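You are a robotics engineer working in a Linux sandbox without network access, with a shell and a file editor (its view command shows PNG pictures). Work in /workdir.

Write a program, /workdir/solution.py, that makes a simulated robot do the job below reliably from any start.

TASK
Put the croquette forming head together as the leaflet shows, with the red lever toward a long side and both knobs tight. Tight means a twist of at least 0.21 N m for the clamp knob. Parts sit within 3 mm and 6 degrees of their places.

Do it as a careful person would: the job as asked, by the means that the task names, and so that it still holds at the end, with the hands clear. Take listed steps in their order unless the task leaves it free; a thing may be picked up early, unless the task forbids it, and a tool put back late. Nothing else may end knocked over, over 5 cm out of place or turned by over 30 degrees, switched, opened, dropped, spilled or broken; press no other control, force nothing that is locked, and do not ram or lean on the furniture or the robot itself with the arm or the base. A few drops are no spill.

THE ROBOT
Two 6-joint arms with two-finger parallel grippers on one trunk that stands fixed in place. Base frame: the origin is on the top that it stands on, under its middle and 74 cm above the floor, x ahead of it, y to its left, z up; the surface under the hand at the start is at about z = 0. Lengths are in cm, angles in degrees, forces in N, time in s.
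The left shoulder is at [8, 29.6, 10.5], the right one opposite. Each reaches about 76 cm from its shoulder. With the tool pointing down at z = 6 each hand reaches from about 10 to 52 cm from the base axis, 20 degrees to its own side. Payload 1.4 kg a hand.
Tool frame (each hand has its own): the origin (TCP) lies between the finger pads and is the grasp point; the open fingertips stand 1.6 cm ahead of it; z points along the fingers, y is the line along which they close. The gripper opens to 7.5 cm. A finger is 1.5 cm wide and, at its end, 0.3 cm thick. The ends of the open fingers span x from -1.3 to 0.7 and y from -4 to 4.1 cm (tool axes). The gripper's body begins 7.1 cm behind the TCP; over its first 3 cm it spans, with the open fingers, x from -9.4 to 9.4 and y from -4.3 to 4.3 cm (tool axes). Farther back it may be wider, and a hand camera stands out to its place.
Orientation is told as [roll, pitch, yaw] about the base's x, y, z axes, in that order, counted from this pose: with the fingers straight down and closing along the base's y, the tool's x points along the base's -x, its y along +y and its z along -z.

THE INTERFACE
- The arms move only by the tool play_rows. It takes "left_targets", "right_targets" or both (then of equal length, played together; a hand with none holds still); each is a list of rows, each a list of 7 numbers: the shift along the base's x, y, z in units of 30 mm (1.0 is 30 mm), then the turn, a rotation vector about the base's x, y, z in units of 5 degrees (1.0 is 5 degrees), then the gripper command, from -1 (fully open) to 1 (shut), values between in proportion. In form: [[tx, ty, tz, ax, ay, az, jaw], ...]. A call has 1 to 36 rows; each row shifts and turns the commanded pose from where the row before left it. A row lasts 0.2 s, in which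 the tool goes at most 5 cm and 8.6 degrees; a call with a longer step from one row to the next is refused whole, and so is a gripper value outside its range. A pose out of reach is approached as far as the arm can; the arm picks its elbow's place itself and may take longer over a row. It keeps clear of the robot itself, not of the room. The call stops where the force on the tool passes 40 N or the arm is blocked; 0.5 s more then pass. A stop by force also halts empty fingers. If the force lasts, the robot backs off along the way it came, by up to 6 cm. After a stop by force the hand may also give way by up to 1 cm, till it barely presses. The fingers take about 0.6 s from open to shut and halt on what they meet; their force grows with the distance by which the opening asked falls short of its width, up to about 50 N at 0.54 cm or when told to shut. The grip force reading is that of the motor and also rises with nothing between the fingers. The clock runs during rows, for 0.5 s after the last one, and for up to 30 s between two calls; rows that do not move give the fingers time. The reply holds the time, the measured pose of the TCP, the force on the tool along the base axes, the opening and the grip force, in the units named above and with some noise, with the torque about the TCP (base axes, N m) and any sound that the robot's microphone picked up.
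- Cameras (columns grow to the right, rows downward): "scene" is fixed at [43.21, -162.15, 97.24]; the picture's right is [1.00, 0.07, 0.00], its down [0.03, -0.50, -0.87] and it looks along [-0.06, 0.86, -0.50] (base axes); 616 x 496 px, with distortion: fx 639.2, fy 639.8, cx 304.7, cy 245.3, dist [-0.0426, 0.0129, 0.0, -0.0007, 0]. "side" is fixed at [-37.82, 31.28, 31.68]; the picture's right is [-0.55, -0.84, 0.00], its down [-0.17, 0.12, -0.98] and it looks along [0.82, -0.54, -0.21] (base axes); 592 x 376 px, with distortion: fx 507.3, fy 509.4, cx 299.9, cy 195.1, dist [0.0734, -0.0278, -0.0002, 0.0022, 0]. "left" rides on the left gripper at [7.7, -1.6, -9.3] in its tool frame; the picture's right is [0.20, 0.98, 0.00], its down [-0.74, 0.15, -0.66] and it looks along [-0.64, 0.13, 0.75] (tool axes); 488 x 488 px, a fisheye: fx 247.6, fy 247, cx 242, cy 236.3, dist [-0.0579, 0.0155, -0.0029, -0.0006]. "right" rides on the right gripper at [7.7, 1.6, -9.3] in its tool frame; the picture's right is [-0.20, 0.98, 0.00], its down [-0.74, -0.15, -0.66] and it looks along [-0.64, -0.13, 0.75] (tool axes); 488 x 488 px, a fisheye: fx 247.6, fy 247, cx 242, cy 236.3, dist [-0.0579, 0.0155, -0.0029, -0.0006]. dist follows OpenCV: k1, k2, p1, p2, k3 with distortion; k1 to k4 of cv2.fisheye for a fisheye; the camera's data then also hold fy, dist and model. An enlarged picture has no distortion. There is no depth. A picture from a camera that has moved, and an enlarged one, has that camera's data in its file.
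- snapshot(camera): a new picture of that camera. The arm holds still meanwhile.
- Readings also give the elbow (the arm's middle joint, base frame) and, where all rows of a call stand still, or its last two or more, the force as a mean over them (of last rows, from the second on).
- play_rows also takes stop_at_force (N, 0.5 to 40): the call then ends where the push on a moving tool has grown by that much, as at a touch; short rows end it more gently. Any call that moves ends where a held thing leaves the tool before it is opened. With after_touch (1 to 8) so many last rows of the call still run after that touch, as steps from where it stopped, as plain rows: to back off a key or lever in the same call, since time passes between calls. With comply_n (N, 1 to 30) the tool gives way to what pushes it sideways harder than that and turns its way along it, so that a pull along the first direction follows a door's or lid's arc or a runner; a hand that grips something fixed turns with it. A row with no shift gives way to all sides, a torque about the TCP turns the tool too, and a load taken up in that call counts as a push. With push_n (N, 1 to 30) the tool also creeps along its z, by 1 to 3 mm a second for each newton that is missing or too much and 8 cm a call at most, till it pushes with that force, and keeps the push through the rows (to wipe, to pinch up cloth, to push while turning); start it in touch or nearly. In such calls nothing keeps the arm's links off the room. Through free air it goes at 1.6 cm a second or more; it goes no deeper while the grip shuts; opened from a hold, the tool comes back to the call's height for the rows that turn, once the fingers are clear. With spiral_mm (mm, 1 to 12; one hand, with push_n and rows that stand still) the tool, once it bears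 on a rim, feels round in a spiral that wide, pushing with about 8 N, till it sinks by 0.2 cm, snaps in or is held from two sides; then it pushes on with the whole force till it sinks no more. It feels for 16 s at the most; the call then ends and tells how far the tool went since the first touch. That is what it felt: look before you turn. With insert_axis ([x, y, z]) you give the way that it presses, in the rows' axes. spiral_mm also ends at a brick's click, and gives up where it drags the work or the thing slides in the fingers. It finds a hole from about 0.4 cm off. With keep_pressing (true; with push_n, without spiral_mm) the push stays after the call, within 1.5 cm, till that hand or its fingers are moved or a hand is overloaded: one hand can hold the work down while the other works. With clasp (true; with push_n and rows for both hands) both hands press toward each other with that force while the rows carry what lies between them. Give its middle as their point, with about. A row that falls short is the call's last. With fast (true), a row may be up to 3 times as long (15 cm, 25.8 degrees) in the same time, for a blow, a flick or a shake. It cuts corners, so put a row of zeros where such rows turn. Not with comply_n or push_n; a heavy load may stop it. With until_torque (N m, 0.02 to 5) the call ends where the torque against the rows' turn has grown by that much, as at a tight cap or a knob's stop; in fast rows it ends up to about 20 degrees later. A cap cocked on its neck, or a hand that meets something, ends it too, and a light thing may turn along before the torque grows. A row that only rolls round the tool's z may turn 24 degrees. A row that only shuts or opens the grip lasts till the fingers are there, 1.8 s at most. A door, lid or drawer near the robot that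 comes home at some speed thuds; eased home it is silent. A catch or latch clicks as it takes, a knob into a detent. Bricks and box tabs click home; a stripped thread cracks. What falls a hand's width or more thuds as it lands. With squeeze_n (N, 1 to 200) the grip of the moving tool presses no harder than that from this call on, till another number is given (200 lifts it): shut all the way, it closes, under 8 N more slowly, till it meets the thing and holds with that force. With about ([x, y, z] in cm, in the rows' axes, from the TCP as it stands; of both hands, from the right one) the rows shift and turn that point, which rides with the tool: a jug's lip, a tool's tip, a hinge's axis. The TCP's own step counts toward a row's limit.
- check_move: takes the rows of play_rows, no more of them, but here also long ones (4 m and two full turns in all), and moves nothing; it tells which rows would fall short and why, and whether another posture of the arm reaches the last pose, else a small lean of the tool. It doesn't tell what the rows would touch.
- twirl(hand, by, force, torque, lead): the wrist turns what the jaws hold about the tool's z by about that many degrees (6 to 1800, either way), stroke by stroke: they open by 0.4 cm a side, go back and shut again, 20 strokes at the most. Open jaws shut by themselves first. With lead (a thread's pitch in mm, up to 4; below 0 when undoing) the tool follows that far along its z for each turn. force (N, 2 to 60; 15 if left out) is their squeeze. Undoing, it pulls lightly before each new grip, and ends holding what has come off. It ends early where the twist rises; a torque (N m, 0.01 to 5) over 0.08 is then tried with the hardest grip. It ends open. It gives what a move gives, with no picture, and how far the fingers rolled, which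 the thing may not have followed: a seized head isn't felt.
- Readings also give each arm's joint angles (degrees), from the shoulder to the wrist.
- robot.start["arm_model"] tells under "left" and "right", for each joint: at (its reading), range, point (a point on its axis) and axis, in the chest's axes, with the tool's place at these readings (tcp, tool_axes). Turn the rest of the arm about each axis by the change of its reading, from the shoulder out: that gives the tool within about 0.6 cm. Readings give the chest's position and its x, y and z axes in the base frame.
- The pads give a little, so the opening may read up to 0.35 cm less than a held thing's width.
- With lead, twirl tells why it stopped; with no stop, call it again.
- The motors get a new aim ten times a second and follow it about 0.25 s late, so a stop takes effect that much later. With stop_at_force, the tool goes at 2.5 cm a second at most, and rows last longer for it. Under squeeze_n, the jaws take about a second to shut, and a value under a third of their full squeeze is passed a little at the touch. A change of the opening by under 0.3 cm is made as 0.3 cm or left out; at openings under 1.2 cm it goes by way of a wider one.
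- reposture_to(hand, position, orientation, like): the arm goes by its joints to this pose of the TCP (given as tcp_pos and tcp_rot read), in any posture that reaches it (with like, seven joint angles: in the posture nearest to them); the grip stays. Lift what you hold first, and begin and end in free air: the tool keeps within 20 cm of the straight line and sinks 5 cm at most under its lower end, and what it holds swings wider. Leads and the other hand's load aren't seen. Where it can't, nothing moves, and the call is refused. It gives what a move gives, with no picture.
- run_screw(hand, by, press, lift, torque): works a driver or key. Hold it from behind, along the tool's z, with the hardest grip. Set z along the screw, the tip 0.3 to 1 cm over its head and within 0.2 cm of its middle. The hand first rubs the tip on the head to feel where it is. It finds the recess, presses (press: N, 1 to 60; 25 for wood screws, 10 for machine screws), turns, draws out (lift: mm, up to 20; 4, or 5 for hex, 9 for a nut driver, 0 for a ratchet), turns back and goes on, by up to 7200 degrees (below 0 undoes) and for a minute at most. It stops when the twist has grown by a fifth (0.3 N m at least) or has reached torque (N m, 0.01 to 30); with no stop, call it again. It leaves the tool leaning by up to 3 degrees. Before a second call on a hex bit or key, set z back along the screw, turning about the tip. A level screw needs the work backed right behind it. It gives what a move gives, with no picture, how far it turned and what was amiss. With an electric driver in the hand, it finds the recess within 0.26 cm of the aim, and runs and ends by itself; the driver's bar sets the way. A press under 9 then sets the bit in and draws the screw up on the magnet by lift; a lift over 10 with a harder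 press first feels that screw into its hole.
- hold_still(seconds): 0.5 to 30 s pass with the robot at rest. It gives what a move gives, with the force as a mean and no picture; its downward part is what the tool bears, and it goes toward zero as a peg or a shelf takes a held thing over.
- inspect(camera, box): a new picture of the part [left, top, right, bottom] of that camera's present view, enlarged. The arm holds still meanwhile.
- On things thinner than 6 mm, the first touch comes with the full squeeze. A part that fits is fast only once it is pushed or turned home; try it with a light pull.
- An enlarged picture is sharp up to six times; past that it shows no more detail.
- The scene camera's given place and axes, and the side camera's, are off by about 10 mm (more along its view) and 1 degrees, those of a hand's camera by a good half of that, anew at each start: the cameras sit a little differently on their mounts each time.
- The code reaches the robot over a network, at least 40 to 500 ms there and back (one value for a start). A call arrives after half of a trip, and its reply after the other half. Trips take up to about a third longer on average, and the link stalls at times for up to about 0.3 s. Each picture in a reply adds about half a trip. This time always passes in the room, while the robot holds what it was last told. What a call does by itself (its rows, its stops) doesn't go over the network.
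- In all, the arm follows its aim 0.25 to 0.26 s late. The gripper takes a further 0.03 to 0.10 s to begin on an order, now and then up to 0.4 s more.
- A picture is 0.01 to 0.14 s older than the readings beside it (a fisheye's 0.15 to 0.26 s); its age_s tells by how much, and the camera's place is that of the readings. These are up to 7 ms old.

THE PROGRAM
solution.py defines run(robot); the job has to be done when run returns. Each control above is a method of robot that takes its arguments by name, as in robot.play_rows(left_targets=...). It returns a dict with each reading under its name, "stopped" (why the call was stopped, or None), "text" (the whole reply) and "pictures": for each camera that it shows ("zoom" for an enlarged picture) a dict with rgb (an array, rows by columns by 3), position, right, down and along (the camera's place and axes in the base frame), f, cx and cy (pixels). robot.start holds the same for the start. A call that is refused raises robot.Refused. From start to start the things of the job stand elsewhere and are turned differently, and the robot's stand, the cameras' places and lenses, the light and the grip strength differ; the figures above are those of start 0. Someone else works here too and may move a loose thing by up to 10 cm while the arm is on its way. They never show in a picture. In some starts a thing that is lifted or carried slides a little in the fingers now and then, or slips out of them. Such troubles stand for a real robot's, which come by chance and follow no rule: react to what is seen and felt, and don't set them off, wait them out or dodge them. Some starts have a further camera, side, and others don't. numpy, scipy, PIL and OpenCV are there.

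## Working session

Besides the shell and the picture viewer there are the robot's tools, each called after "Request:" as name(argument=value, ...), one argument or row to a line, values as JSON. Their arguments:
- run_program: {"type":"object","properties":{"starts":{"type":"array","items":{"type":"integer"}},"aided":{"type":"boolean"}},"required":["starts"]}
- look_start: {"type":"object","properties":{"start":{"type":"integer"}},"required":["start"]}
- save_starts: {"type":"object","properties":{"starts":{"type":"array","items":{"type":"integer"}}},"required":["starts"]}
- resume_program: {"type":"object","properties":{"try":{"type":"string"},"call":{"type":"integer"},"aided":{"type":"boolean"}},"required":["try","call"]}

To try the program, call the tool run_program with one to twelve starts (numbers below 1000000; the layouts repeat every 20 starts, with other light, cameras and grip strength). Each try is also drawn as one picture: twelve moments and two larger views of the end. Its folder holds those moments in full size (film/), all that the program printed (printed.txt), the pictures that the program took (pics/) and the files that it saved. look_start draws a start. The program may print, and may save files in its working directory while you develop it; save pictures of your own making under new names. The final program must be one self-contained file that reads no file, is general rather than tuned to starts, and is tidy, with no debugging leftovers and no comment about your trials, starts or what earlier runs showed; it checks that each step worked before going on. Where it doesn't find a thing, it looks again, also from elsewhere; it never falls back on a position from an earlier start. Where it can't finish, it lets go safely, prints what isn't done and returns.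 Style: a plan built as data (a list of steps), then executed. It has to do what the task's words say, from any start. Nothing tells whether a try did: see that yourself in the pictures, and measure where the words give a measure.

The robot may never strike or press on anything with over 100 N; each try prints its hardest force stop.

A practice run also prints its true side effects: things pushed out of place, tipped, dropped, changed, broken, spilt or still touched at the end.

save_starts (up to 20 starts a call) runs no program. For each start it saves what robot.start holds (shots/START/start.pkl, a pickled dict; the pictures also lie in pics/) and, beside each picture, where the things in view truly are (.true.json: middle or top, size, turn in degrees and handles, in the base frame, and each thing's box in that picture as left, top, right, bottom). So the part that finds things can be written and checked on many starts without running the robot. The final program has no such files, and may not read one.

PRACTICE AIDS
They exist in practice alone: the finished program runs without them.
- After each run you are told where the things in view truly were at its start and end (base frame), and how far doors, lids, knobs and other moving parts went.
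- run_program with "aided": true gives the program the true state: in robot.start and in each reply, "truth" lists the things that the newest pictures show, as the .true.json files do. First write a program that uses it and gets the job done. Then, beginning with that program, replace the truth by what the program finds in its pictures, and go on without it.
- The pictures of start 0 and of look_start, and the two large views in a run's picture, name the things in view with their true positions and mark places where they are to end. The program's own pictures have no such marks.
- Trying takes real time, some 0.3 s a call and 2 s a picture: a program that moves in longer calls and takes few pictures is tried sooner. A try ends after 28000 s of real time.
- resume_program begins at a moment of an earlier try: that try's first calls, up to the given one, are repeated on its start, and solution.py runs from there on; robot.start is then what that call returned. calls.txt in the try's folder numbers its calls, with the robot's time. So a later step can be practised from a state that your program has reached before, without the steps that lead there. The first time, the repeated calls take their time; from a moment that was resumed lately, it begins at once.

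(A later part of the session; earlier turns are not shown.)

```bash
cd /workdir; ls; wc -l src/*.py; cat build.sh
```

```text
__pycache__
build.sh
cases
pics
runs
shots
solution.py
src
st25_1.pkl
start0
tools
   331 src/arm.py
   141 src/bench.py
    13 src/cfg.py
   127 src/debug.py
    31 src/drop.py
    23 src/exp1.py
    13 src/exp10.py
    18 src/exp2.py
    13 src/exp3.py
    33 src/exp4.py
    15 src/exp5.py
     9 src/exp6.py
    23 src/exp7.py
    36 src/exp8.py
    22 src/exp9.py
    30 src/exp_common.py
   187 src/find.py
   211 src/grasp.py
   169 src/hand.py
   326 src/job.py
   399 src/job_old.py
   165 src/kin.py
   125 src/kin_old.py
    10 src/log.py
    19 src/main_dev.py
    30 src/plan.py
   117 src/scout.py
   183 src/see.py
   301 src/shapes.py
   215 src/sprawl.py
  3335 total
#!/bin/bash
cd /workdir/src
cat kin.py shapes.py see.py find.py arm.py bench.py grasp.py plan.py scout.py hand.py sprawl.py job.py "$@" > ../solution.py
python3 -m py_compile ../solution.py
python3 /workdir/tools/names.py
```

```bash
cd /workdir; cat src/job.py
```

```text
# ---------------------------------------------------------------- fitting parts

HOVER = 0.4
PROBES = [(0, 0, 0), (0, 0, 0), *((*polar(0.08, a), 0) for a in (0, 180, 90, 270)),
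          *((*polar(0.15, a), 0) for a in (45, 225, 135, 315))]
MATING = {"jaw": [PIN, (*JAW_TIP, 0)], "ring": [(3.1, 0, 0), (-3.1, 0, 0)], "bridge": [(STUD_X, 0, 0), (-STUD_X, 0, 0)]}
SLACK = {"jaw": 1.0, "ring": 1.6, "bridge": 1.0, "sleeve": 1.2, "knob": 0.8, "nozzle": 0.7, "tube": 1.0}


def misalignment(kind, miss):
    """How far the part's holes and edges are off sideways, measured against the play that they have."""
    points = np.array(MATING.get(kind, [(0, 0, 0)]), float)
    return np.hypot(*(miss[:3] + np.cross(miss[3:], points))[:, :2].T).max() / SLACK[kind]


def look_at_seat(arm, bench, part):
    plate = bench.plate.points()
    near = np.linalg.norm(plate[:, :2] - part.middle()[:2], axis=1) < 8.5
    return arm.look_at(np.vstack([part.points(), plate[near]]))


class Fitter:
    """Carries out the Fitting steps."""

    def __init__(self, hand):
        self.hand, self.arm, self.bench = hand, hand.arm, hand.bench

    def fetch(self, step, wary):
        """Take up a part for the step, by way of a nearer spot if need be; gives its seat."""
        arm, bench = self.arm, self.bench
        parts = [p for p in bench.loose(step.kind) if p.points()[:, 2].min() > 1.0] or bench.loose(step.kind)
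        if not parts:
            raise Trouble(f"no {step.kind} was found")
        for _ in range(5):
            targets = [bench.plate.T @ seat for seat in step.seats]
            grasp, direct = choose_grasp(arm, bench, parts, targets, step.depth + 1.2)
            if grasp is NO_GRASP:
                break
            self.hand.pick(grasp, wary)
            if direct:
                return inv(bench.plate.T) @ grasp.target
            self.hand.set_down(grasp.target)
        for part in parts:
            bench.forget(part)
        bench.bad_grasps.clear()
        raise Trouble(f"the hand cannot get at the {step.kind}")

    def line_up(self, step, seat):
        """Bring the held part to rest just over the seat; gives the seat's pose as last seen."""
        arm, hand, part, lift = self.arm, self.hand, self.hand.part, pose(p=(step.depth + HOVER) * UP)
        target = self.bench.plate.T @ seat
        for look in range(7):
            if look:
                arm.settle(target @ lift @ inv(hand.hold), 0.6)
            part.T = arm.tool() @ hand.hold
            view = look_at_seat(arm, self.bench, part)
            hand.sight_held(view)
            target = self.bench.sight_guides(view, step.onto) @ seat
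            if arm.margin(target @ inv(hand.hold)) < 0 or self.bench.relief(part).clearance(
                    apply(target @ inv(hand.hold), hand_points(round(arm.opening(), 1))), 0.0) < -0.5:
                raise Trouble(f"the {part.kind} has slid too far in the fingers")
            miss = gap(target @ lift, part.T)
            if part.kind not in PERIODS:
                target, miss[5] = target @ flat(0, 0, np.degrees(miss[5])), 0
            if look and misalignment(part.kind, miss) < 0.07 + 0.01 * look and abs(miss[2]) < 0.3:
                break
        return target

    def level(self, target):
        """How high the held part is over the target."""
        return gap(target, self.arm.tool() @ self.hand.hold)[2]

    def enter(self, step, seat):
        """Get the held part started on its guides, trying a little to each side if it lands on them."""
        arm = self.arm
        over = max(step.depth + HOVER, STUD_TOP - seat[2, 3]) + 1.0
        self.hand.carry(raised(self.bench.plate.T @ seat, over) @ inv(self.hand.hold))
        for aside in PROBES:
            target = self.line_up(step, seat @ pose(p=np.add(step.bias, aside)))
            above, wanted = arm.goal(), step.depth - (0.95 if step.kind == "jaw" else 0.7)
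            arm.move(raised(above, wanted - self.level(target), target[:3, 2]), 0.4)
            if self.level(target) < wanted + 0.35:
                return target
            arm.move(raised(above, 0.8))
        raise Trouble(f"the {step.kind} does not go on")

    def insert(self, target):
        """Take the part down to its seat, shaking it loose where it catches; tells whether it got there."""
        arm, level, catches = self.arm, self.level(target), 0
        bottom = raised(arm.goal(), -level, target[:3, 2])
        while catches < 4:
            wanted = max(level - 2.0, -0.25 - 0.15 * catches)
            arm.move(raised(bottom, wanted, target[:3, 2]), 0.4)
            level = self.level(target)
            if level > wanted + 0.5:
                catches += 1
                arm.play_joints(arm.shake(raised(bottom, max(wanted, level - 0.9), target[:3, 2])))
                level = self.level(target)
            if level < 0.25 + 0.07 * catches:
                return True
        return False

    def draw_off(self, step, target):
        """Take a part that has jammed back off its guides."""
        self.arm.move(raised(self.arm.tool(), step.depth + HOVER + 1.0 - self.level(target), target[:3, 2]), 0.4)
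        self.hand.sight_held(self.hand.look_at_held())

    def check_seat(self, step, part, seat):
        """See where the part has ended up; it counts as fitted only if that is its seat."""
        bench, spread, swing = self.bench, [0.2, 0.2, 0.3, 0.04, 0.04, 0.05], 0.06 * (part.kind in PERIODS)
        part.T = bench.plate.T @ seat
        view = look_at_seat(self.arm, bench, part)
        bodies, middle = about_middle(part.kind, bench.sight_assembly(view, part) @ seat)
        fit = seek(view, bodies, middle, spread, bench.bodies(part), 0.3, swing)
        if fit.share < 0.55:
            fits = [seek(view, bodies, raised(middle, level), spread, bench.bodies(part), 1.0, 4 * swing)
                    for level in np.arange(0, step.depth + 0.3, 0.35)]
            fit = max([fit] + [f for f in fits if f.share > fit.share + 0.08], key=lambda f: f.share)
        shift, sight_line = fit.X[:3, 3] - middle[:3, 3], unit(middle[:3, 3] - view.T[:3, 3])
        shift -= 0.5 * (shift @ sight_line) * sight_line
        if fit.share < 0.4:
            bench.forget(part)
            raise Trouble(f"the {part.kind} is not at its place")
        if np.linalg.norm(shift) > 0.28 or np.linalg.norm(gap(middle, fit.X)[3:]) > np.radians(5):
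            part.T, part.seat = fit.X @ bodies[0][1], None
            raise Trouble(f"the {part.kind} does not sit right")
        part.seat = seat

    def check_jaws(self):
        """See that no fitted jaw has been knocked out of place, as long as nothing can lie over them."""
        arm, bench = self.arm, self.bench
        above = [part for part in bench.parts if part.points()[:, 2].min() > 1.0]
        if above and all(part.kind == "jaw" for part in above) and not bench.missing():
            azimuth, radius = arm.polar(bench.plate.middle())
            self.hand.reach(arm.station(azimuth, radius + 3, 11.5), LOOKING_OPENING)
            for jaw in bench.fitted():
                self.check_seat(PLAN[0], jaw, jaw.seat)

    def fit(self, step, wary):
        seat = self.fetch(step, wary)
        part = self.hand.part
        for last_try in (False, False, True):
            target = self.enter(step, seat)
            if self.insert(raised(target, step.ease)) or last_try:
                break
            self.draw_off(step, target)
        self.hand.let_go()
        self.check_seat(step, part, seat)
        return part


# ---------------------------------------------------------------- screwing the knobs down

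# Torques (N m) beyond what the hand feels when it turns a free knob.
SNUG, TIGHT, TIGHT_ENOUGH = 0.11, 0.39, 0.28
RUNNING_SQUEEZE, FULL_SQUEEZE = 20, 200
MOST_TURNS = 10


class Screwer:
    """Carries out the Screwing steps."""

    def __init__(self, hand):
        self.hand, self.arm, self.bench = hand, hand.arm, hand.bench

    def sight_knob(self, knob, seat):
        """Look at a knob on its stud; gives its height above the seat."""
        bench = self.bench
        view = look_at_seat(self.arm, bench, knob)
        target = bench.sight_assembly(view, knob) @ seat
        expected = raised(target, knob.seat[2, 3] - seat[2, 3])
        spread = [0.05, 0.05, 0.3, 0.02, 0.02, 0.1]
        fit = seek(view, [(knob.shape, np.eye(4))], expected, spread, bench.bodies(knob), 0.1, 0)
        if fit.share < 0.4:
            bench.forget(knob)
            raise Trouble("the knob is not on its stud")
        height = gap(target, fit.X)[2]
        knob.seat, knob.T = raised(seat, max(height, 0)), fit.X
        return height

    def take(self, knob, seat, hand, squeeze):
        """Shut the fingers on the knob; gives the pose of its foot."""
        arm = self.arm
        for _ in range(3):
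            arm.settle(pose(p=knob.T[:3, 3]) @ hand, 0.3)
            self.sight_knob(knob, seat)
            foot = pose(p=knob.T[:3, 3])
            if np.linalg.norm(gap(foot @ hand, arm.tool())[:3] * [1, 0.6, 0.6]) < 0.22:
                break
        arm.grip(0.0, squeeze_n=squeeze)
        if not self.hand.has(GRIPS["knob"]):
            raise Trouble("the fingers missed the knob")
        return foot

    def run_down(self, foot, stroke):
        """Turn the knob through one stroke; gives the torque at its end, or infinity if that rose on the way."""
        try:
            self.arm.play(paced([self.arm.goal()] + [foot @ hand for hand in stroke[1:]], 3.0), until_torque=0.12)
        except Halted:
            return np.inf
        return self.arm.twist()

    def tighten(self, foot, stroke, idle):
        """Turn the knob a few degrees at a time; tells whether it took the full torque."""
        torques = [0.0] * 4
        for turned in range(3, STROKE_STEP * (len(stroke) - 1) + 1, 3):
            self.arm.play([foot @ flat(0, 0, -turned) @ stroke[0]] * 2)
            torques.append(self.arm.twist() - idle)
            if np.mean(torques[-2:]) > TIGHT:
                return True
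        return np.mean(torques[-5:]) > TIGHT_ENOUGH

    def swing_to(self, foot, stroke, start):
        """Take the open fingers round the knob to that pose of the stroke."""
        arm = self.arm
        now = int(np.argmin([np.linalg.norm(gap(foot @ hand, arm.tool())[3:]) for hand in stroke]))
        way = stroke[start:now][::-1] if start < now else stroke[min(now + 1, start):start + 1]
        arm.play(paced([arm.goal()] + [raised(foot @ hand, 0.3) for hand in way], 3.0))

    def screw(self, step):
        arm, rise = self.arm, GRIPS["knob"].rise
        knobs = [part for part in self.bench.fitted() if part.kind == "knob"]
        knob = min(knobs, key=lambda part: np.linalg.norm(gap(part.seat, step.seat)[:3]))
        stroke = best_stroke(arm, self.bench, knob)
        middle, idling, snug = max(0, len(stroke) // 2 - 3), [], False
        self.hand.reach(raised(pose(p=knob.T[:3, 3]) @ stroke[0], rise), KNOB_OPENING)
        for _ in range(MOST_TURNS * 360 // (STROKE_STEP * (len(stroke) - 1))):
            idle, tight = np.median(idling or [0.05]), False
            try:
                if snug:
                    foot = self.take(knob, step.seat, stroke[middle], FULL_SQUEEZE)
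                    snug, tight = False, self.tighten(foot, stroke[middle:middle + 7], idle)
                else:
                    foot = self.take(knob, step.seat, stroke[0], RUNNING_SQUEEZE)
                    idling.append(self.run_down(foot, stroke))
                    snug = idling[-1] > idle + SNUG
                    idling = [torque for torque in idling if torque < 0.3]
            finally:
                arm.grip(KNOB_OPENING, squeeze_n=FULL_SQUEEZE)
            if tight:
                arm.lift(rise + 0.5)
                if self.sight_knob(knob, step.seat) > 0.5:
                    raise Trouble("the knob is stiff but not down")
                return knob
            self.swing_to(foot, stroke, middle if snug else 0)
        raise Trouble("the knob does not get tight")


# ---------------------------------------------------------------- working through the plan

ATTEMPTS = 9


class Job:
    def __init__(self, robot):
        self.arm = Arm(robot)
        self.bench = Bench(self.arm.chain.base)
        self.scout, self.hand = Scout(self.arm, self.bench), Hand(self.arm, self.bench)
        self.fitter, self.screwer, self.rescuer = Fitter(self.hand), Screwer(self.hand), Rescuer(self.hand, self.scout)
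        self.done = {}

    def pending(self):
        """The steps that are not done, or whose part is no longer in place."""
        return [step for step in PLAN if self.done.get(step.name) not in self.bench.fitted()]

    def recover(self, where):
        """After a mishap at that place, look everything over and bring back what has come down badly."""
        bench = self.bench
        self.scout.find_plate_again()
        self.scout.search(where)
        for part in bench.parts:
            if part.seat is None and bench.strikes(part.kind, part.T) >= 2:
                bench.forget(part)  # it may not lie the way it seems to
        for kind in bench.missing():
            self.rescuer.bring_back(kind)
        self.fitter.check_jaws()

    def take_stock(self, step, troubled):
        """Make sure that the hand is empty and the map is good enough for the step."""
        where = self.arm.tool()[:3, 3]
        self.hand.free()
        if not self.bench.parts:
            self.scout.survey()
        elif troubled:
            self.recover(where)
        if isinstance(step, Fitting) and not self.bench.loose(step.kind):
            self.scout.search(self.bench.plate.middle())

    def work(self):
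        failures, troubled = Counter(), False
        while self.pending():
            step = self.pending()[0]
            try:
                self.take_stock(step, troubled)
                if isinstance(step, Fitting):
                    self.done[step.name] = self.fitter.fit(step, wary=not troubled)
                else:
                    self.done[step.name] = self.screwer.screw(step)
                troubled = False
            except Trouble as trouble:
                print(f"{step.name}: {trouble}")
                failures[step.name] += 1
                troubled = True
                if failures[step.name] == ATTEMPTS:
                    return

    def withdraw(self):
        """End with the hand empty and away from the work."""
        for _ in range(3):
            with suppress(Trouble):
                self.hand.free()
                self.scout.go(self.arm.station(-20, 22, 16))
                return


def run(robot):
    park_left_arm(robot)
    job = Job(robot)
    try:
        job.work()
    finally:
        job.withdraw()
    left = [step.name for step in job.pending()]
    print("Not done: " + "; ".join(left) if left else "The forming head is put together.")
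```

```bash
cd /workdir; cat src/sprawl.py
```

```text
# ---------------------------------------------------------------- parts that have come down askew or on the work

# By how many degrees a part may be tilted, and in what steps its turns are tried.
SPRAWLS = {kind: (180, 18) for kind in FACES} | {"ring": (77, 11), "bridge": (63, 9)}
ASKEW = np.array([0.6, 0.6, 0.6, 0.12, 0.12, 0.15])
# centre and axis: where and along which line the pads meet the part (its frame); cost: how infirm that hold is.
Pinch = namedtuple("Pinch", "centre axis width cost")


def pinch_across(centre, heading, width, cost=0.0):
    return Pinch(centre, (*polar(1, heading), 0), width, cost)


def pinches_round(centre, width, cost=0.0):
    return [pinch_across(centre, heading, width, cost) for heading in range(0, 180, 15)]


def pinches_by_faces(places, thickness):
    return [Pinch((x, y, thickness / 2), UP, thickness, 0.5) for x, y in places]


PINCHES = {
    "jaw": pinches_round(PEG + 2.2 * UP, 1.2) + pinches_round(PEG + 2.6 * UP, 1.2, 1.0)
    + [pinch_across((3.42, 1.79, 0.7), 60, 4.34, 1.5), pinch_across((4.15, 0.4, 0.7), -60, 5.32, 2.0)]
    + pinches_by_faces([(1.35, 1.1), (4.5, -0.9), (3.9, 2.6)], JAW_TOP),
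    "ring": [pinch_across((*polar(3.54, a), 0.5), a, 4.2) for a in range(-45, 226, 15)]
    + pinches_round((0, -LEVER, 1.8), 1.8, 2.0)
    + pinches_by_faces([polar(4.2, a) for a in range(-60, 241, 15)], RING_TOP),
    "bridge": [pinch_across((x, 0, 0.7), 90, 5.5 - 0.22 * abs(x), 0.7 * abs(x)) for x in (0, 2.5, -2.5)]
    + [pinch_across((0, y, 0.7), 90, 1.25, 1.5) for y in (2.17, -2.17)]
    + pinches_by_faces([(0, 1.8), (0, -1.8), (3, 0), (-3, 0), (7, 0), (-7, 0)], BRIDGE_TOP),
} | {kind: pinches_round(heights[0] * UP, GRIPS[kind].width) for kind, heights in SIDE_HEIGHTS.items()}


def spread_tips(steepest, step):
    """Turns that tip the upright by up to steepest degrees, evenly spread at about that step."""
    counts = {tilt: max(1, round(360 * np.sin(np.radians(tilt)) / step)) for tilt in range(0, steepest + 1, step)}
    return [turn([*polar(np.radians(tilt), 360 * k / n), 0]) for tilt, n in counts.items() for k in range(n)]


def strange_edges(view, bench):
    """Per direction, those edges in the picture that the map does not account for."""
    field, eye = view.directions(5), inv(view.T)
    uv, normal, _ = Edges(view, bench.bodies(), eye, most=5000).seen(eye)
    known, (column, row) = np.zeros_like(field), np.round(uv).astype(int).T
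    for beside in (-1, 0, 1):
        known[(direction_index(normal) + beside) % 8, row, column] = 1
    return (field - field.mean(0, np.float32)) * [1 - cv2.dilate(layer, np.ones((11, 11))) for layer in known]


def is_resting(relief, kind, T, slack=0.0):
    """Whether the part neither floats nor sinks into the table."""
    points = apply(T, SHAPES[kind].points)
    return points[:, 2].min() > -0.5 - slack and relief.clearance(points, 0.75) < 0.8 + slack


class EdgeCloud:
    """How well some pictures agree on a strange edge, for each direction and each cell of the space over the table."""

    CELL, HALF, HEIGHT = 0.5, 19.0, 13.0
    DIRECTIONS = np.array([R[:, 2] for R in spread_tips(80, 26)])

    def __init__(self, views, centre, bench):
        across = np.arange(-self.HALF, self.HALF, self.CELL)
        z, y, x = np.meshgrid(np.arange(0, self.HEIGHT, self.CELL), across, across, indexing="ij")
        self.places = np.stack([centre[0] + x, centre[1] + y, z], -1)
        P, (leaflet, stand) = self.places.reshape(-1, 3), bench.fixtures[1]
        table = ConvexHull(np.vstack(bench.used)).equations
        total, count = np.zeros((len(self.DIRECTIONS), len(P)), np.float32), np.full(len(P), 2, np.float32)
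        for view in views:
            eye, lens = inv(view.T), view.T[:3, 3]
            behind = P + (P - lens) * P[:, 2:] / (lens[2] - P[:, 2:])
            shown = np.nonzero((behind[:, :2] @ table[:, :2].T + table[:, 2]).max(1) < 3.0)[0]
            shown = shown[view.clear(apply(eye, P[shown]), 0.3)]
            shown = shown[~leaflet.blocks(apply(inv(stand), behind[shown]), apply(inv(stand), lens), 0.5)]
            uv, *beside = (view.project(apply(eye, P[shown] + d)) for d in np.eye(4, 3, -1) / 10)
            column, row = np.round(uv).astype(int).T
            edges = strange_edges(view, bench)[:, row, column]
            for layer, along in zip(total, np.tensordot(self.DIRECTIONS, beside - uv, 1)):
                layer[shown] += edges[(direction_index(along) + 4) % 8, np.arange(len(shown))]
            count[shown] += 1
        self.relief = bench.relief()
        free = self.relief.under(P, 0.25) <= np.maximum(P[:, 2] - 0.3, 0)
        self.layers = (free * (total.clip(0) / count) ** 2 / 255).reshape(-1, *z.shape).astype(np.uint16)

    def matches(self, kind, most):
        """The likeliest poses of a part, however it lies."""
        shape, (steepest, step), found = SHAPES[kind], SPRAWLS[kind], []
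        for tip, yaw in product(spread_tips(steepest, step), range(0, PERIODS.get(kind, 1), step)):
            R = tip @ about_z(yaw)
            points, tangents = (a[::3] for a in shape.edges(100 * R[2]))
            shown = np.nonzero(~shape.blocks(points, 100 * R[2], -0.15))[0]
            pick = shown[np.linspace(0, len(shown) - 1, 80).astype(int)]
            points, tangents = points[pick] - middle_of(kind), tangents[pick]
            cells = np.round(points @ R.T / self.CELL).astype(int)[:, ::-1]
            first = -cells.min(0)
            size = np.minimum(self.layers.shape[1:] - np.ptp(cells, axis=0), (15, 999, 999))
            if size[0] > 0:
                total = np.zeros(size, np.uint16)
                for k, (z, y, x) in zip(np.abs(tangents @ R.T @ self.DIRECTIONS.T).argmax(1), cells + first):
                    total += self.layers[k, z:z + size[0], y:y + size[1], x:x + size[2]]
                middle = self.places[tuple(first + np.unravel_index(total.argmax(), size))]
                found.append((int(total.max()), pose(R, middle - R @ middle_of(kind))))
        chosen = []
        for _, T in sorted(found, key=lambda f: -f[0]):
            if len(chosen) < most and is_resting(self.relief, kind, T, 0.6):
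                if all(np.abs(apply(T - U, shape.points)).max() > 2.0 for U in chosen):
                    chosen.append(T)
        return chosen


def fit_askew(views, kind, T, others, spread=ASKEW):
    """Refine a rough pose in several pictures, one after the other."""
    middle = pose(p=middle_of(kind))
    for reach in (10, 5):
        doubt = np.diag(spread ** 2)
        for view in views:
            eye = inv(view.T)
            fit = fit_edges(view, [(SHAPES[kind], inv(middle))], eye @ T @ middle, doubt,
                            [(shape, eye @ B) for shape, B in others], reach)
            T = view.T @ fit.X @ inv(middle)
            doubt = np.linalg.inv(np.linalg.inv(doubt) + fit.info) + np.diag((spread / 4) ** 2)
    return T


def find_askew(views, bench, kind, centre):
    """The pose of such a part near the centre, or None if the pictures do not show one."""
    cloud, found = EdgeCloud(views, centre, bench), []
    for rough in cloud.matches(kind, 20):
        T = fit_askew(views, kind, rough, bench.bodies())
        if is_resting(cloud.relief, kind, T):
            seen = bench.evidence(views, kind, T)
            found.append((seen.share * seen.weight / (seen.weight + 0.3) - 0.03 * bench.strikes(kind, T), T))
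    support, T = max(found, key=lambda f: f[0], default=(0, None))
    return T if support > CERTAIN else None


def rescuing_grasp(arm, bench, part):
    """The easiest way to go in along the fingers and pinch the part, so that it can be laid down right side up."""
    best, around, everything = NO_GRASP, bench.relief(part), bench.relief()
    for pinch, sign, swing in product(PINCHES[part.kind], (1, -1), range(0, 360, 10)):
        y = sign * np.array(pinch.axis, float)
        z = turn(np.radians(swing) * y) @ (UP if abs(y[2]) < 0.5 else (1, 0, 0))
        G = pose(np.array([cross(y, z), y, z]).T, pinch.centre) @ pose(p=0.5 * UP - GRIP_POINT)
        T, opening = part.T @ G, pinch.width + PICK_GAP
        cost = pinch.cost + np.interp(z[2], (-0.95, -0.7, 0, 0.35, 1), (0, 0.5, 2, 6, 9))
        if T[2, 2] > -0.2 or cost >= best.cost or arm.margin(backed(T, 4)) < 1.5:
            continue
        cost += awkwardness(arm, around, T, opening, 3.0, 0.5) + 2 * has_failed(bench, T)
        points = hand_points(round(opening, 1))
        if cost < best.cost and everything.clearance(apply(backed(T, 7), points), 0.5) > 0:
            cost += sum(extra for room, extra in ((0.1, np.inf), (0.4, 1.0))
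                        if part.shape.blocks(apply(G, points), apply(G, -1000 * UP), room).any())
            if cost < best.cost:
                best = Grasp(cost, part, GRIPS[part.kind]._replace(width=pinch.width), G, None)
    return best


class Rescuer:
    """Finds a missing part however it lies, and lays it on the table again."""

    def __init__(self, hand, scout):
        self.hand, self.scout, self.arm, self.bench = hand, scout, hand.arm, hand.bench

    def close_on(self, grasp):
        arm, bench, part, opening = self.arm, self.bench, grasp.part, grasp.grip.width + PICK_GAP
        self.hand.reach(backed(part.T @ grasp.hand, 7.0), opening)
        for distance in (7.0, 4.0, 3.5):
            arm.settle(arm.within_reach(backed(part.T @ grasp.hand, distance)))
            views = [arm.look_at(part.points())]
            part.T = fit_askew(views, part.kind, part.T, bench.bodies(part), ASKEW / 2)
            seen = bench.evidence(views, part.kind, part.T, part)
            if seen.weight > 0.5 and seen.share < 0.4:
                raise Trouble(f"the {part.kind} is not where it was")
        T = part.T @ grasp.hand
        bench.bad_grasps.append(T)
        arm.move(T, 0.4)
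        arm.move(pose(p=(T - arm.tool())[:3, 3].clip(-0.5, 0.5)) @ T, 0.3)
        arm.grip(0.0)
        if not self.hand.has(grasp.grip):
            arm.grip(opening)
            arm.move(backed(T, 5.0))
            raise Trouble(f"the fingers missed the {part.kind}")

    def rescue(self, kind, centre):
        """Move such a part from near the centre to a free spot; tells whether there was one."""
        arm, bench, hand = self.arm, self.bench, self.hand
        views = [arm.look() for _ in self.scout.circle(centre, 14.0)]
        T = find_askew(views, bench, kind, centre)
        if T is None:
            return False
        part = bench.add(kind, T)
        try:
            grasp = rescuing_grasp(arm, bench, part)
            if grasp is NO_GRASP:
                raise Trouble(f"the hand cannot get at the {kind}")
            self.close_on(grasp)
        except Trouble:
            bench.forget(part)
            raise
        hand.note_held(part, grasp.grip, inv(arm.tool()) @ part.T)
        arm.lift(max(2.0, 1.0 - bench.relief(part).clearance(part.points(), 1.0)))
        hand.free()
        bench.forget(part)
        self.scout.search(part.middle())
        return True

    def bring_back(self, kind):
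        """Look where such a part was last seen and at the work; turning it over can take more than one go."""
        for _ in range(3):
            places = [part for part in self.bench.struck if part.kind == kind][-1:] + [self.bench.plate]
            if kind not in self.bench.missing() or not any(self.rescue(kind, place.middle()) for place in places):
                return
```

```bash
cd /workdir; cat src/arm.py src/hand.py
```

```text
# ---------------------------------------------------------------- the arm

class Trouble(Exception):
    """A step did not go as it should."""


class Halted(Trouble):
    """The robot ended a move early."""


class Overturned(Trouble):
    """A part turns out to lie the other way round."""


class Unreachable(Trouble):
    """The arm cannot get to a pose."""

    def __init__(self):
        super().__init__("a pose is out of reach")


class Relief:
    """The height of whatever stands on the table, cell by cell."""

    CELL, CORNER, SIZE = 0.25, np.array([-30.0, -90.0]), (580, 520)

    def __init__(self, bodies, floor=0.0):
        self.heights, self.grown = np.full(self.SIZE, floor, np.float32), {}
        tiers = [apply(T, np.c_[outline, np.full(len(outline), z)])
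                 for shape, T in bodies for slab in shape.slabs for z, outline in slab.tiers()]
        tiers = [(points[:, 2].max(), points) for points in tiers]
        for points in (apply(T, shape.points) for shape, T in bodies if has_fallen(T)):
            tiers.append((points[:, 2].max(), points[ConvexHull(points[:, :2]).vertices]))
        for height, outline in sorted(tiers, key=lambda tier: tier[0]):
            cells = np.round((outline[:, :2] - self.CORNER) / self.CELL * 16).astype(np.int32)
            cv2.fillPoly(self.heights, [cells], max(float(height), floor), shift=4)

    def under(self, P, margin):
        """The greatest height within the margin around each point."""
        if margin not in self.grown:
            size = 2 * round(margin / self.CELL) + 1
            self.grown[margin] = cv2.dilate(self.heights, cv2.getStructuringElement(cv2.MORPH_ELLIPSE, (size, size)))
        ij = np.clip(((P[:, :2] - self.CORNER) / self.CELL + 0.5).astype(int), 0, np.array(self.SIZE[::-1]) - 1)
        return self.grown[margin][ij[:, 1], ij[:, 0]]

    def clearance(self, P, margin):
        return float((P[:, 2] - self.under(P, margin)).min())


def read_pose(reply, side):
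    turned = Rotation.from_euler("xyz", reply[side + "_tcp_rot"], degrees=True).as_matrix()
    return pose(turned @ DOWN_AXES, reply[side + "_tcp_pos"])


def rows_along(poses, jaw):
    return [[*map(float, np.r_[(B[:3, 3] - A[:3, 3]) / 3, np.degrees(turn_of(B[:3, :3] @ A[:3, :3].T)) / 5, jaw])]
            for A, B in zip(poses[:-1], poses[1:])]


def between(A, B, t):
    return pose(turn(t * turn_of(B[:3, :3] @ A[:3, :3].T)) @ A[:3, :3], A[:3, 3] + t * (B[:3, 3] - A[:3, 3]))


def paced(poses, speed):
    """The path through the poses as one pose per row, eased at both ends; speed is in cm per row."""
    steps = [max(np.linalg.norm(B[:3, 3] - A[:3, 3]) / speed, np.linalg.norm(gap(A, B)[3:]) / np.radians(7.0))
             for A, B in zip(poses[:-1], poses[1:])]
    ends = np.r_[0, np.cumsum(steps)]
    if ends[-1] < 1e-6:
        return poses[-1:]
    n = int(np.ceil(ends[-1] + 1.2))
    shares = np.minimum(1.0, 0.4 * np.minimum(np.arange(n) + 1, n - np.arange(n)))
    places = np.interp(np.cumsum(shares) / shares.sum() * ends[-1], ends, np.arange(len(ends)))
    legs = np.minimum(places.astype(int), len(poses) - 2)
    return [between(poses[i], poses[i + 1], at - i) for i, at in zip(legs, places)]


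class Arm:
    """The right arm with its camera.

    Poses are the readings as corrected by the joints' offsets. They fit the pictures, but all lie beside the base
    frame by the same small shift, which matters only for how far the arm reaches.
    """

    SHAKE = np.radians([1.0, 1.0, -1.0, 1.0, 1.0, 1.0])
    HEADROOM, ELBOWROOM, EASY_ELBOW = 3.2, 2.0, 44.0
    # The trim is how far the command lies beyond the aim (cm and radians), to make up for sag and friction.
    LEAST_TRIM, MOST_TRIM = np.array([[-1.3, -1.3, -0.8, -0.1, -0.1, -0.1], [1.3, 1.3, 1.6, 0.1, 0.1, 0.1]])

    def __init__(self, robot):
        self.robot, self.reply = robot, robot.start
        self.chain = Chain(robot.start, "right")
        self.aim, self.trim = self.read(), np.zeros(6)
        self.lens = View(robot.start["pictures"]["right"])
        self.given_mount = inv(self.aim) @ self.lens.read
        self.mount, self.offsets, self.shift = self.given_mount, np.zeros(6), np.zeros(3)
        self.asked = FULL_OPENING
        self.stands = Relief([(stands_shape(self.chain.base), np.eye(4))])

    def read(self):
        return read_pose(self.reply, "right")

    def true(self, read):
        return self.chain.forward(self.chain.inverse(read) + self.offsets)

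    def tool(self):
        return self.true(self.read())

    def goal(self):
        return self.true(self.aim)

    def opening(self):
        return self.reply["right_grip_width"]

    def joints(self, T):
        return self.chain.inverse(T) - self.offsets

    def postures(self, T):
        """The joints' angles at T, as they read and as they are."""
        return np.array([self.joints(T), self.chain.inverse(pose(p=self.shift) @ T)])

    def margin(self, T):
        return self.chain.margins(self.postures(T)).min()

    def reaches(self, T):
        """Whether the arm gets to T, however the hand may have to roll."""
        return self.chain.margins(self.postures(T))[:, :5].min() > 1.5

    def stretch(self, T):
        """Degrees by which the elbow is too straight; there the joints' friction reads as a great force."""
        return max(0.0, self.EASY_ELBOW - np.degrees(self.postures(T)[:, 2].min()))

    def polar(self, p):
        """Azimuth and distance of a point from the arm's base."""
        x, y = p[:2] - self.chain.base[:2]
        return np.degrees(np.arctan2(y, x)), np.hypot(x, y)

    def station(self, azimuth, radius, z, lean=0.0, spin=0.0):
        T = tool_pose(self.chain.base + np.r_[polar(radius, azimuth), z], azimuth, lean)
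        return T @ pose(about_z(-spin))

    def easiest(self, poses):
        """The first of the poses that the arm takes with ease, or else the one that strains it least."""
        strains = []
        for T in poses:
            strains.append((self.stretch(T) if self.reaches(T) else np.inf, T))
            if strains[-1][0] < 4:
                break
        return min(strains, key=lambda strain: strain[0])[1]

    def within_reach(self, T):
        """T, leaned outward as far as it takes to reach it."""
        across = about_z(self.polar(T[:3, 3])[0])[:, 1]
        T = self.easiest(pose(turn(-np.radians(lean) * across) @ T[:3, :3], T[:3, 3]) for lean in range(40))
        if not self.reaches(T):
            raise Unreachable
        return T

    def above(self, T, rise, sway=0.5):
        """T raised, and drawn in toward the arm's base by up to sway times the rise if that is easier."""
        inward = np.r_[polar(-rise, self.polar(T[:3, 3])[0]), 0]
        return self.easiest(pose(p=rise * UP + share * inward) @ T for share in np.arange(0, sway + 0.01, 0.1))

    def call(self, control, **arguments):
        try:
            return getattr(self.robot, control)(**arguments)
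        except self.robot.Refused as refusal:
            raise Trouble(f"the robot refused a call ({refusal})") from None

    def play_joints(self, path, **options):
        if self.chain.margins(path[-1]).min() < -3:
            raise Unreachable
        poses = [self.aim] + [self.chain.forward(q) for q in path]
        rows = rows_along(poses, np.clip(1 - 2 * self.asked / FULL_OPENING, -1, 1))
        for i in range(0, len(rows), 36):
            self.reply = self.call("play_rows", right_targets=rows[i:i + 36], **options)
            self.aim = poses[min(i + 36, len(rows))]
            if self.reply["stopped"] or "out of reach" in self.reply["text"]:
                self.aim, self.trim = self.read(), np.zeros(6)
                raise Halted(f"the arm stopped ({self.reply['stopped'] or 'it fell short'})")

    def play(self, poses, **options):
        self.play_joints([self.joints(T) for T in poses], **options)

    def move(self, T, speed=1.0):
        self.play(paced([self.goal(), T], speed) + [T])

    def grip(self, opening, **options):
        self.asked = opening
        self.play([self.goal()], **options)

    def shake(self, T, size=0.9):
        """Joint angles for a fading shake about T, which takes the friction out of the joints."""
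        return [self.joints(T) + self.SHAKE * s * (-1) ** k for k, s in enumerate(np.linspace(size, 0, 10))]

    def settle(self, T, drop=0.0):
        """Come to rest at T, from drop above it."""
        above = self.above(T, drop)
        path = [self.joints(P) for P in paced([self.goal(), above], 1.0)] + self.shake(above)
        self.play_joints(path + [self.joints(P) for P in paced([above, T, T], 0.3) + [T]])
        short = np.r_[(self.aim - self.read())[:3, 3], gap(self.read(), self.aim)[3:]]
        more = np.clip(self.trim + 0.6 * short, self.LEAST_TRIM, self.MOST_TRIM) - self.trim
        self.aim, self.trim = pose(p=-more[:3]) @ self.aim @ pose(turn(-more[3:])), self.trim + more

    def lower(self, T):
        """Go down to T in stages, each from where the hand has really got to; gives the height still missing."""
        self.move(raised(T, 0.6), 0.6)
        for _ in range(2):
            short = self.tool()[2, 3] - T[2, 3]
            if short > 0.1:
                self.move(raised(self.goal(), -min(short, 0.9)), 0.3)
        return self.tool()[2, 3] - T[2, 3]

    def touch_down(self, most):
        """Go down step by step until the hand stays behind its aim, then ease off."""
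        top, height = self.goal(), self.tool()[2, 3]
        for depth in np.arange(0.4, most, 0.4):
            self.move(raised(top, -depth), 0.3)
            lag = depth - height + self.tool()[2, 3]
            if lag > 0.6:
                self.move(raised(top, lag - depth - 0.25))
                return

    def lift(self, rise):
        self.move(self.within_reach(self.above(self.goal(), rise)), 0.8)

    def twist(self):
        """The torque (N m) that resists a clockwise turn of the hand."""
        return self.reply["right_ft_torque"][2]

    def route(self, stops, relief, points):
        """Poses along the joints' way through the stops, each high enough to clear everything."""
        poses = []
        for a, b in zip(stops[:-1], stops[1:]):
            n = 2 + int(np.degrees(np.abs((b - a) * [2, 1, 1, 1, 1, 0.7]).max()) / 3)
            poses += [self.chain.forward(q + self.offsets) for q in np.linspace(a, b, n)]
        lifts = np.zeros(len(poses))
        for _ in range(3):
            lack = np.array([self.HEADROOM - relief.clearance(apply(T, points), self.ELBOWROOM) for T in poses]).clip(0)
            apart = np.abs(np.arange(len(lack)) - np.arange(len(lack))[:, None])
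            lack = (lack - 0.4 * (apart - 1).clip(0)).max(1)
            lifts += lack
            if lifts.max() > 15:
                return None
            if lack.max() < 0.1:
                break
            try:
                poses = [self.within_reach(raised(T, lift)) for T, lift in zip(poses, lack)]
            except Unreachable:
                return None
        return poses if all(self.stands.clearance(apply(T, points), 0.0) > 0 for T in poses) else None

    def travel(self, T, relief, opening, load=np.zeros((0, 3))):
        """Go up, set the fingers, go across and down to T; load holds points on what is carried (tool frame)."""
        points = np.vstack([hand_points(round(max(opening, self.opening()), 1)), load])
        a, b = self.joints(self.goal()), self.joints(T)
        hub = self.joints(self.station(20, 28, 12))[:5]
        for stops in ([a, b], [a, np.r_[hub, a[5]], np.r_[hub, b[5]], b]):
            way = self.route(stops, relief, points)
            if way:
                path = paced([self.goal(), way[0]], 1.5) + way[:1]
                if opening != self.asked:
                    self.play(path)
                    path, self.asked = [], opening
                self.play(path + paced(way, 3.0) + way[-1:] + paced([way[-1], T], 1.5) + [T])
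                return
        raise Unreachable

    def look(self, box=None):
        """A picture from the hand's camera: the whole, or the part box enlarged."""
        if box is None:
            view = View(self.call("snapshot", camera="right")["pictures"]["right"])
        else:
            view = View(self.call("inspect", camera="right", box=[int(v) for v in box])["pictures"]["zoom"])
        view.joints, view.opening = self.chain.inverse(self.read()), self.opening()
        return self.place_camera(view)

    def look_at(self, points, least=120):
        """An enlarged picture of the points (base frame), as far as they lie well within the lens's circle."""
        uv = self.lens.project(apply(inv(self.tool() @ self.mount), points))
        centre = np.array([self.lens.cx, self.lens.cy])
        inner = np.linalg.norm(uv - centre, axis=1) < 175
        uv = uv[inner] if inner.any() else centre[None]
        middle, half = (uv.min(0) + uv.max(0)) / 2, max(np.ptp(uv, axis=0).max() + 36, least) / 2
        while np.hypot(*(np.abs(middle - centre) + half)) > 215:
            middle, half = middle + 0.02 * (centre - middle), 0.98 * half
        return self.look(np.r_[middle - half, middle + half])

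    def place_camera(self, view):
        view.tool = self.chain.forward(view.joints + self.offsets)
        view.T = view.tool @ self.mount
        view.hidden = [(gripper_shape(view.opening), inv(self.mount))]
        return view

    def calibrate(self, sightings, fingers, plate):
        """Fit the joints' offsets and the camera's mount to sightings of the plate and of the fingers."""
        def weights(fit, floor):
            doubt = np.linalg.inv(fit.info + 1e-3 * np.eye(6)) + np.diag(np.square(floor))
            return np.linalg.cholesky(np.linalg.inv(doubt)).T

        plate_weights = [weights(fit, [0.12, 0.12, 0.12, 0.004, 0.004, 0.004]) for _, fit in sightings]
        finger_weights = [weights(fit, [0.01, 0.01, 0.01, 0.002, 0.002, 0.002]) for fit in fingers]

        def misses(x):
            mount, placed = nudge(self.given_mount, x[6:12]), plate @ flat(*x[12:])
            parts = [x[:6] / np.radians([1, 3, 3, 3, 3, 3]), x[6:9] / 0.5, x[9:12] / 0.01]
            parts += [W @ gap(fit.X, inv(mount)) for fit, W in zip(fingers, finger_weights)]
            parts += [W @ gap(fit.X, inv(self.chain.forward(q + x[:6]) @ mount) @ placed)
                      for (q, fit), W in zip(sightings, plate_weights)]
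            return np.concatenate(parts)

        x = np.zeros(15)
        for loss in ("soft_l1", "cauchy"):
            x = least_squares(misses, x, loss=loss, f_scale=2.0, x_scale="jac").x
        self.offsets, self.mount = x[:6], nudge(self.given_mount, x[6:12])
        over_plate = self.station(*self.polar(plate[:3, 3]), 5)
        self.shift = (over_plate - self.true(over_plate))[:3, 3] * (1, 1, 0)
        return plate @ flat(*x[12:])


def park_left_arm(robot):
    """Swing the left arm out to its own side, where it is in nobody's way."""
    chain = Chain(robot.start, "left")
    start = read_pose(robot.start, "left")
    x, y, _ = start[:3, 3] - chain.base
    azimuths = np.linspace(np.degrees(np.arctan2(y, x)), 90, 12)
    way = [start] + [tool_pose(chain.base + np.r_[polar(17, a), 14], a) for a in azimuths]
    way.append(tool_pose(chain.base + (0, 32, 15), 90))
    robot.play_rows(left_targets=rows_along([start] + paced(way, 2.5), -1.0))


# ---------------------------------------------------------------- picking up and setting down

IN_HAND = np.array([0.15, 0.05, 0.15, 0.012, 0.025, 0.04])
UPSIDE_DOWN_HANDICAP = 0.1
BACK_OFF = 2.5
SIDESTEPS = [np.r_[polar(r, a), 0.7] for r in (0, 0.7, 1.4, 2.0) for a in range(0, 360, 30)]


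def likely_holds(hold, point):
    """The hold once the fingers have centred the part's point: with its sides pressed flat to the pads, or not."""
    squaring = np.arcsin(hold[1, 2]) * unit(cross((0, 1, 0), hold[:3, 2]))
    return [pose(R, apply(hold, point) * (1, 0, 1) - R @ point) for R in (turn(squaring) @ hold[:3, :3], hold[:3, :3])]


class Hand:
    """The gripper with the part that it holds by a grip; hold is that part's pose in the tool's frame."""

    def __init__(self, arm, bench):
        self.arm, self.bench = arm, bench
        self.part, self.grip, self.hold, self.doubt, self.share = None, None, None, None, 0.0

    def reach(self, T, opening):
        self.arm.travel(self.arm.within_reach(T), self.bench.skyline(), opening)

    def carry(self, T):
        self.doubt = np.diag(IN_HAND ** 2)
        load = apply(self.hold, self.part.shape.points[::3])
        self.arm.travel(self.arm.within_reach(T), self.bench.skyline(self.part), 0.0, load)

    def has(self, grip):
        """Whether the fingers stand as far apart as they do in that grip."""
        return -0.5 < self.arm.opening() - grip.width < 0.3

    def sight_loose(self, part, first=False):
        """Look at a loose part from close by and note where it lies, unless it is hidden from there."""
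        if screened(self.arm, self.bench.relief(part), self.arm.tool(), part) > 0.6:
            return
        view, before = self.arm.look_at(part.points()), part.T
        poses = [before, overturned(part.kind, before)] if first and part.kind in TWO_ENDED else [before]
        fits = [seek_part(view, part.kind, T, self.bench.bodies(part), 2.0 if first else 1.0) for T in poses]
        fit = max(fits, key=lambda fit: fit.share + UPSIDE_DOWN_HANDICAP * (fit.X[2, 2] < -0.5))
        if fit.share < 0.45:
            raise Trouble(f"the {part.kind} is not where it was")
        part.T = fit.X
        if before[:3, 2] @ part.T[:3, 2] < 0:
            raise Overturned(f"the {part.kind} is the other way round")

    def look_at_held(self):
        return self.arm.look_at(apply(self.arm.tool() @ self.hold, self.part.shape.points), least=100)

    def slid_hold(self, view, others):
        """Of the ways in which the part can have slid or swung in the fingers, the one that the picture shows."""
        pad = pose(p=GRIP_POINT - (0, 0, 0.7))
        swings = [pad @ pose(turn(np.radians([0, pitch, spin]))) @ inv(pad) @ self.hold
                  for pitch in range(-24, 25, 4) for spin in (range(-18, 19, 6) if self.part.kind == "jaw" else [0])]
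        grid, eye = lattice((1.0, 0.125), None, (1.25, 0.125), None, None, None), inv(self.arm.mount)
        found = [(best_shift(view, [(self.part.shape, hold)], eye, grid, others, blur=4), hold) for hold in swings]
        (X, _), hold = max(found, key=lambda f: f[0][1])
        return self.arm.mount @ X @ hold

    def sight_held(self, view):
        """Note how the part sits in the hand."""
        part, eye, hold = self.part, inv(self.arm.mount), self.hold
        others = [(shape, inv(view.T) @ B) for shape, B in self.bench.bodies(part)]
        behind = Edges(view, others, np.eye(4), most=2000).seen(np.eye(4))
        fit = fit_edges(view, [(part.shape, hold)], eye, self.doubt, others, reach=12, rivals=behind)
        if fit.share < self.share - 0.08:
            slid = self.slid_hold(view, others)
            second = fit_edges(view, [(part.shape, slid)], eye, 2 * IN_HAND, others, reach=12, rivals=behind)
            if second.share > fit.share + 0.05:
                fit, hold, self.doubt = second, slid, np.diag(IN_HAND ** 2)
        if fit.share < 0.4 or not self.has(self.grip):
            raise Trouble(f"the {part.kind} is not in the hand as it should be")
        self.hold, self.share = self.arm.mount @ fit.X @ hold, fit.share
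        self.doubt = np.linalg.inv(np.linalg.inv(self.doubt) + fit.info) + np.diag((IN_HAND / 4) ** 2)
        part.T = view.tool @ self.hold

    def close_on(self, grasp, wary):
        """Steer the open fingers onto the part by sight and shut them; when wary, check its neighbours first."""
        arm, part, grip = self.arm, grasp.part, grasp.grip
        self.reach(backed(arm.above(part.T @ grasp.hand, 3.0), BACK_OFF), grip.width + PICK_GAP)
        if wary and self.bench.review([arm.look()]):
            raise Trouble("something has been moved")
        self.sight_loose(part, first=True)
        for _ in range(4):
            arm.settle(arm.above(part.T @ grasp.hand, grip.rise), 0.6)
            self.sight_loose(part)
            if np.linalg.norm(gap(arm.above(part.T @ grasp.hand, grip.rise), arm.tool())[:3] * [1, 0.6, 0.4]) < 0.18:
                break
        T, tipped = part.T @ grasp.hand, abs(arm.tool()[2, 1])
        if tipped > 0.15:  # the lower finger rises as the hand closes, which makes room to go deeper
            arm.lower(T)
            arm.grip(grip.width + 0.6)
        if arm.lower(raised(T, -tipped)) < 0.5 + tipped:
            arm.grip(0.0)
        if arm.asked or not self.has(grip):
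            self.bench.bad_grasps.append(T)
            arm.grip(grip.width + PICK_GAP)
            arm.lift(grip.rise + 1.0)
            raise Trouble(f"the fingers missed the {part.kind}")

    def lift_clear(self, rise):
        """Raise the held part over its neighbours; on the table it first draws away so as not to catch on one."""
        arm, relief = self.arm, self.bench.relief(self.part)
        points = apply(arm.tool() @ self.hold, self.part.shape.points)
        if points[:, 2].min() < 1.0:
            both = np.vstack([points, apply(arm.tool(), hand_points(round(arm.opening(), 1)))])
            step = max(SIDESTEPS, key=lambda s: sum(relief.clearance(both + s, r) > 0 for r in (0.25, 0.75, 1.25)))
            if step[:2].any():
                arm.move(arm.within_reach(pose(p=step) @ arm.goal()), 0.4)
                points += step
        arm.lift(max(rise, 1.0 - relief.clearance(points, 1.0)))

    def note_held(self, part, grip, hold):
        self.part, self.grip, self.hold = part, grip, hold
        self.doubt, self.share = np.diag(IN_HAND ** 2), 0.65

    def pick(self, grasp, wary):
        arm, part = self.arm, grasp.part
        try:
            self.close_on(grasp, wary)
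        except Trouble as trouble:
            if isinstance(trouble, (Unreachable, Halted)):
                self.bench.bad_grasps.append(part.T @ grasp.hand)
            if not isinstance(trouble, (Unreachable, Overturned)):
                self.bench.forget(part)
            raise
        holds = likely_holds(inv(arm.tool()) @ part.T, apply(grasp.hand, GRIP_POINT))
        self.note_held(part, grasp.grip, holds[0])
        self.lift_clear(grasp.grip.rise)
        arm.move(arm.within_reach(backed(arm.goal(), BACK_OFF)))
        view = self.look_at_held()
        shares = [fit_edges(view, [(part.shape, hold)], inv(arm.mount), IN_HAND, reach=12).share for hold in holds]
        self.hold = holds[int(np.argmax(shares))]
        self.sight_held(view)

    def let_go(self):
        self.arm.grip(self.grip.width + RELEASE_GAP)
        self.part = None
        if abs(self.hold[1, 2]) > 0.7:  # held by its faces, the part now rests on the lower finger
            self.arm.move(self.arm.within_reach(backed(self.arm.goal(), 6.0)), 0.6)
        self.arm.lift(self.grip.rise + 0.5)

    def set_down(self, target):
        """Stand the held part on the table."""
        arm, part = self.arm, self.part
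        self.carry(backed(raised(target @ inv(self.hold), 2.0), BACK_OFF))
        with suppress(Trouble):
            self.sight_held(self.look_at_held())
        T = target @ inv(self.hold)
        arm.settle(raised(T, 1.0), 0.6)
        arm.touch_down(2.8)
        part.T = laid_flat(part.kind, target)
        self.let_go()

    def free(self):
        """Get the hand empty: put aside what it holds, or note that the part has slipped out."""
        arm, part = self.arm, self.part
        if part is None:
            return
        arm.grip(0.0, squeeze_n=200)
        if arm.opening() < 0.2:
            self.part, part.T = None, arm.tool() @ self.hold
            self.bench.forget(part)
            return
        self.lift_clear(0.5)
        self.set_down(place_to_lay(arm, self.bench, part, self.grip, self.hold))
```

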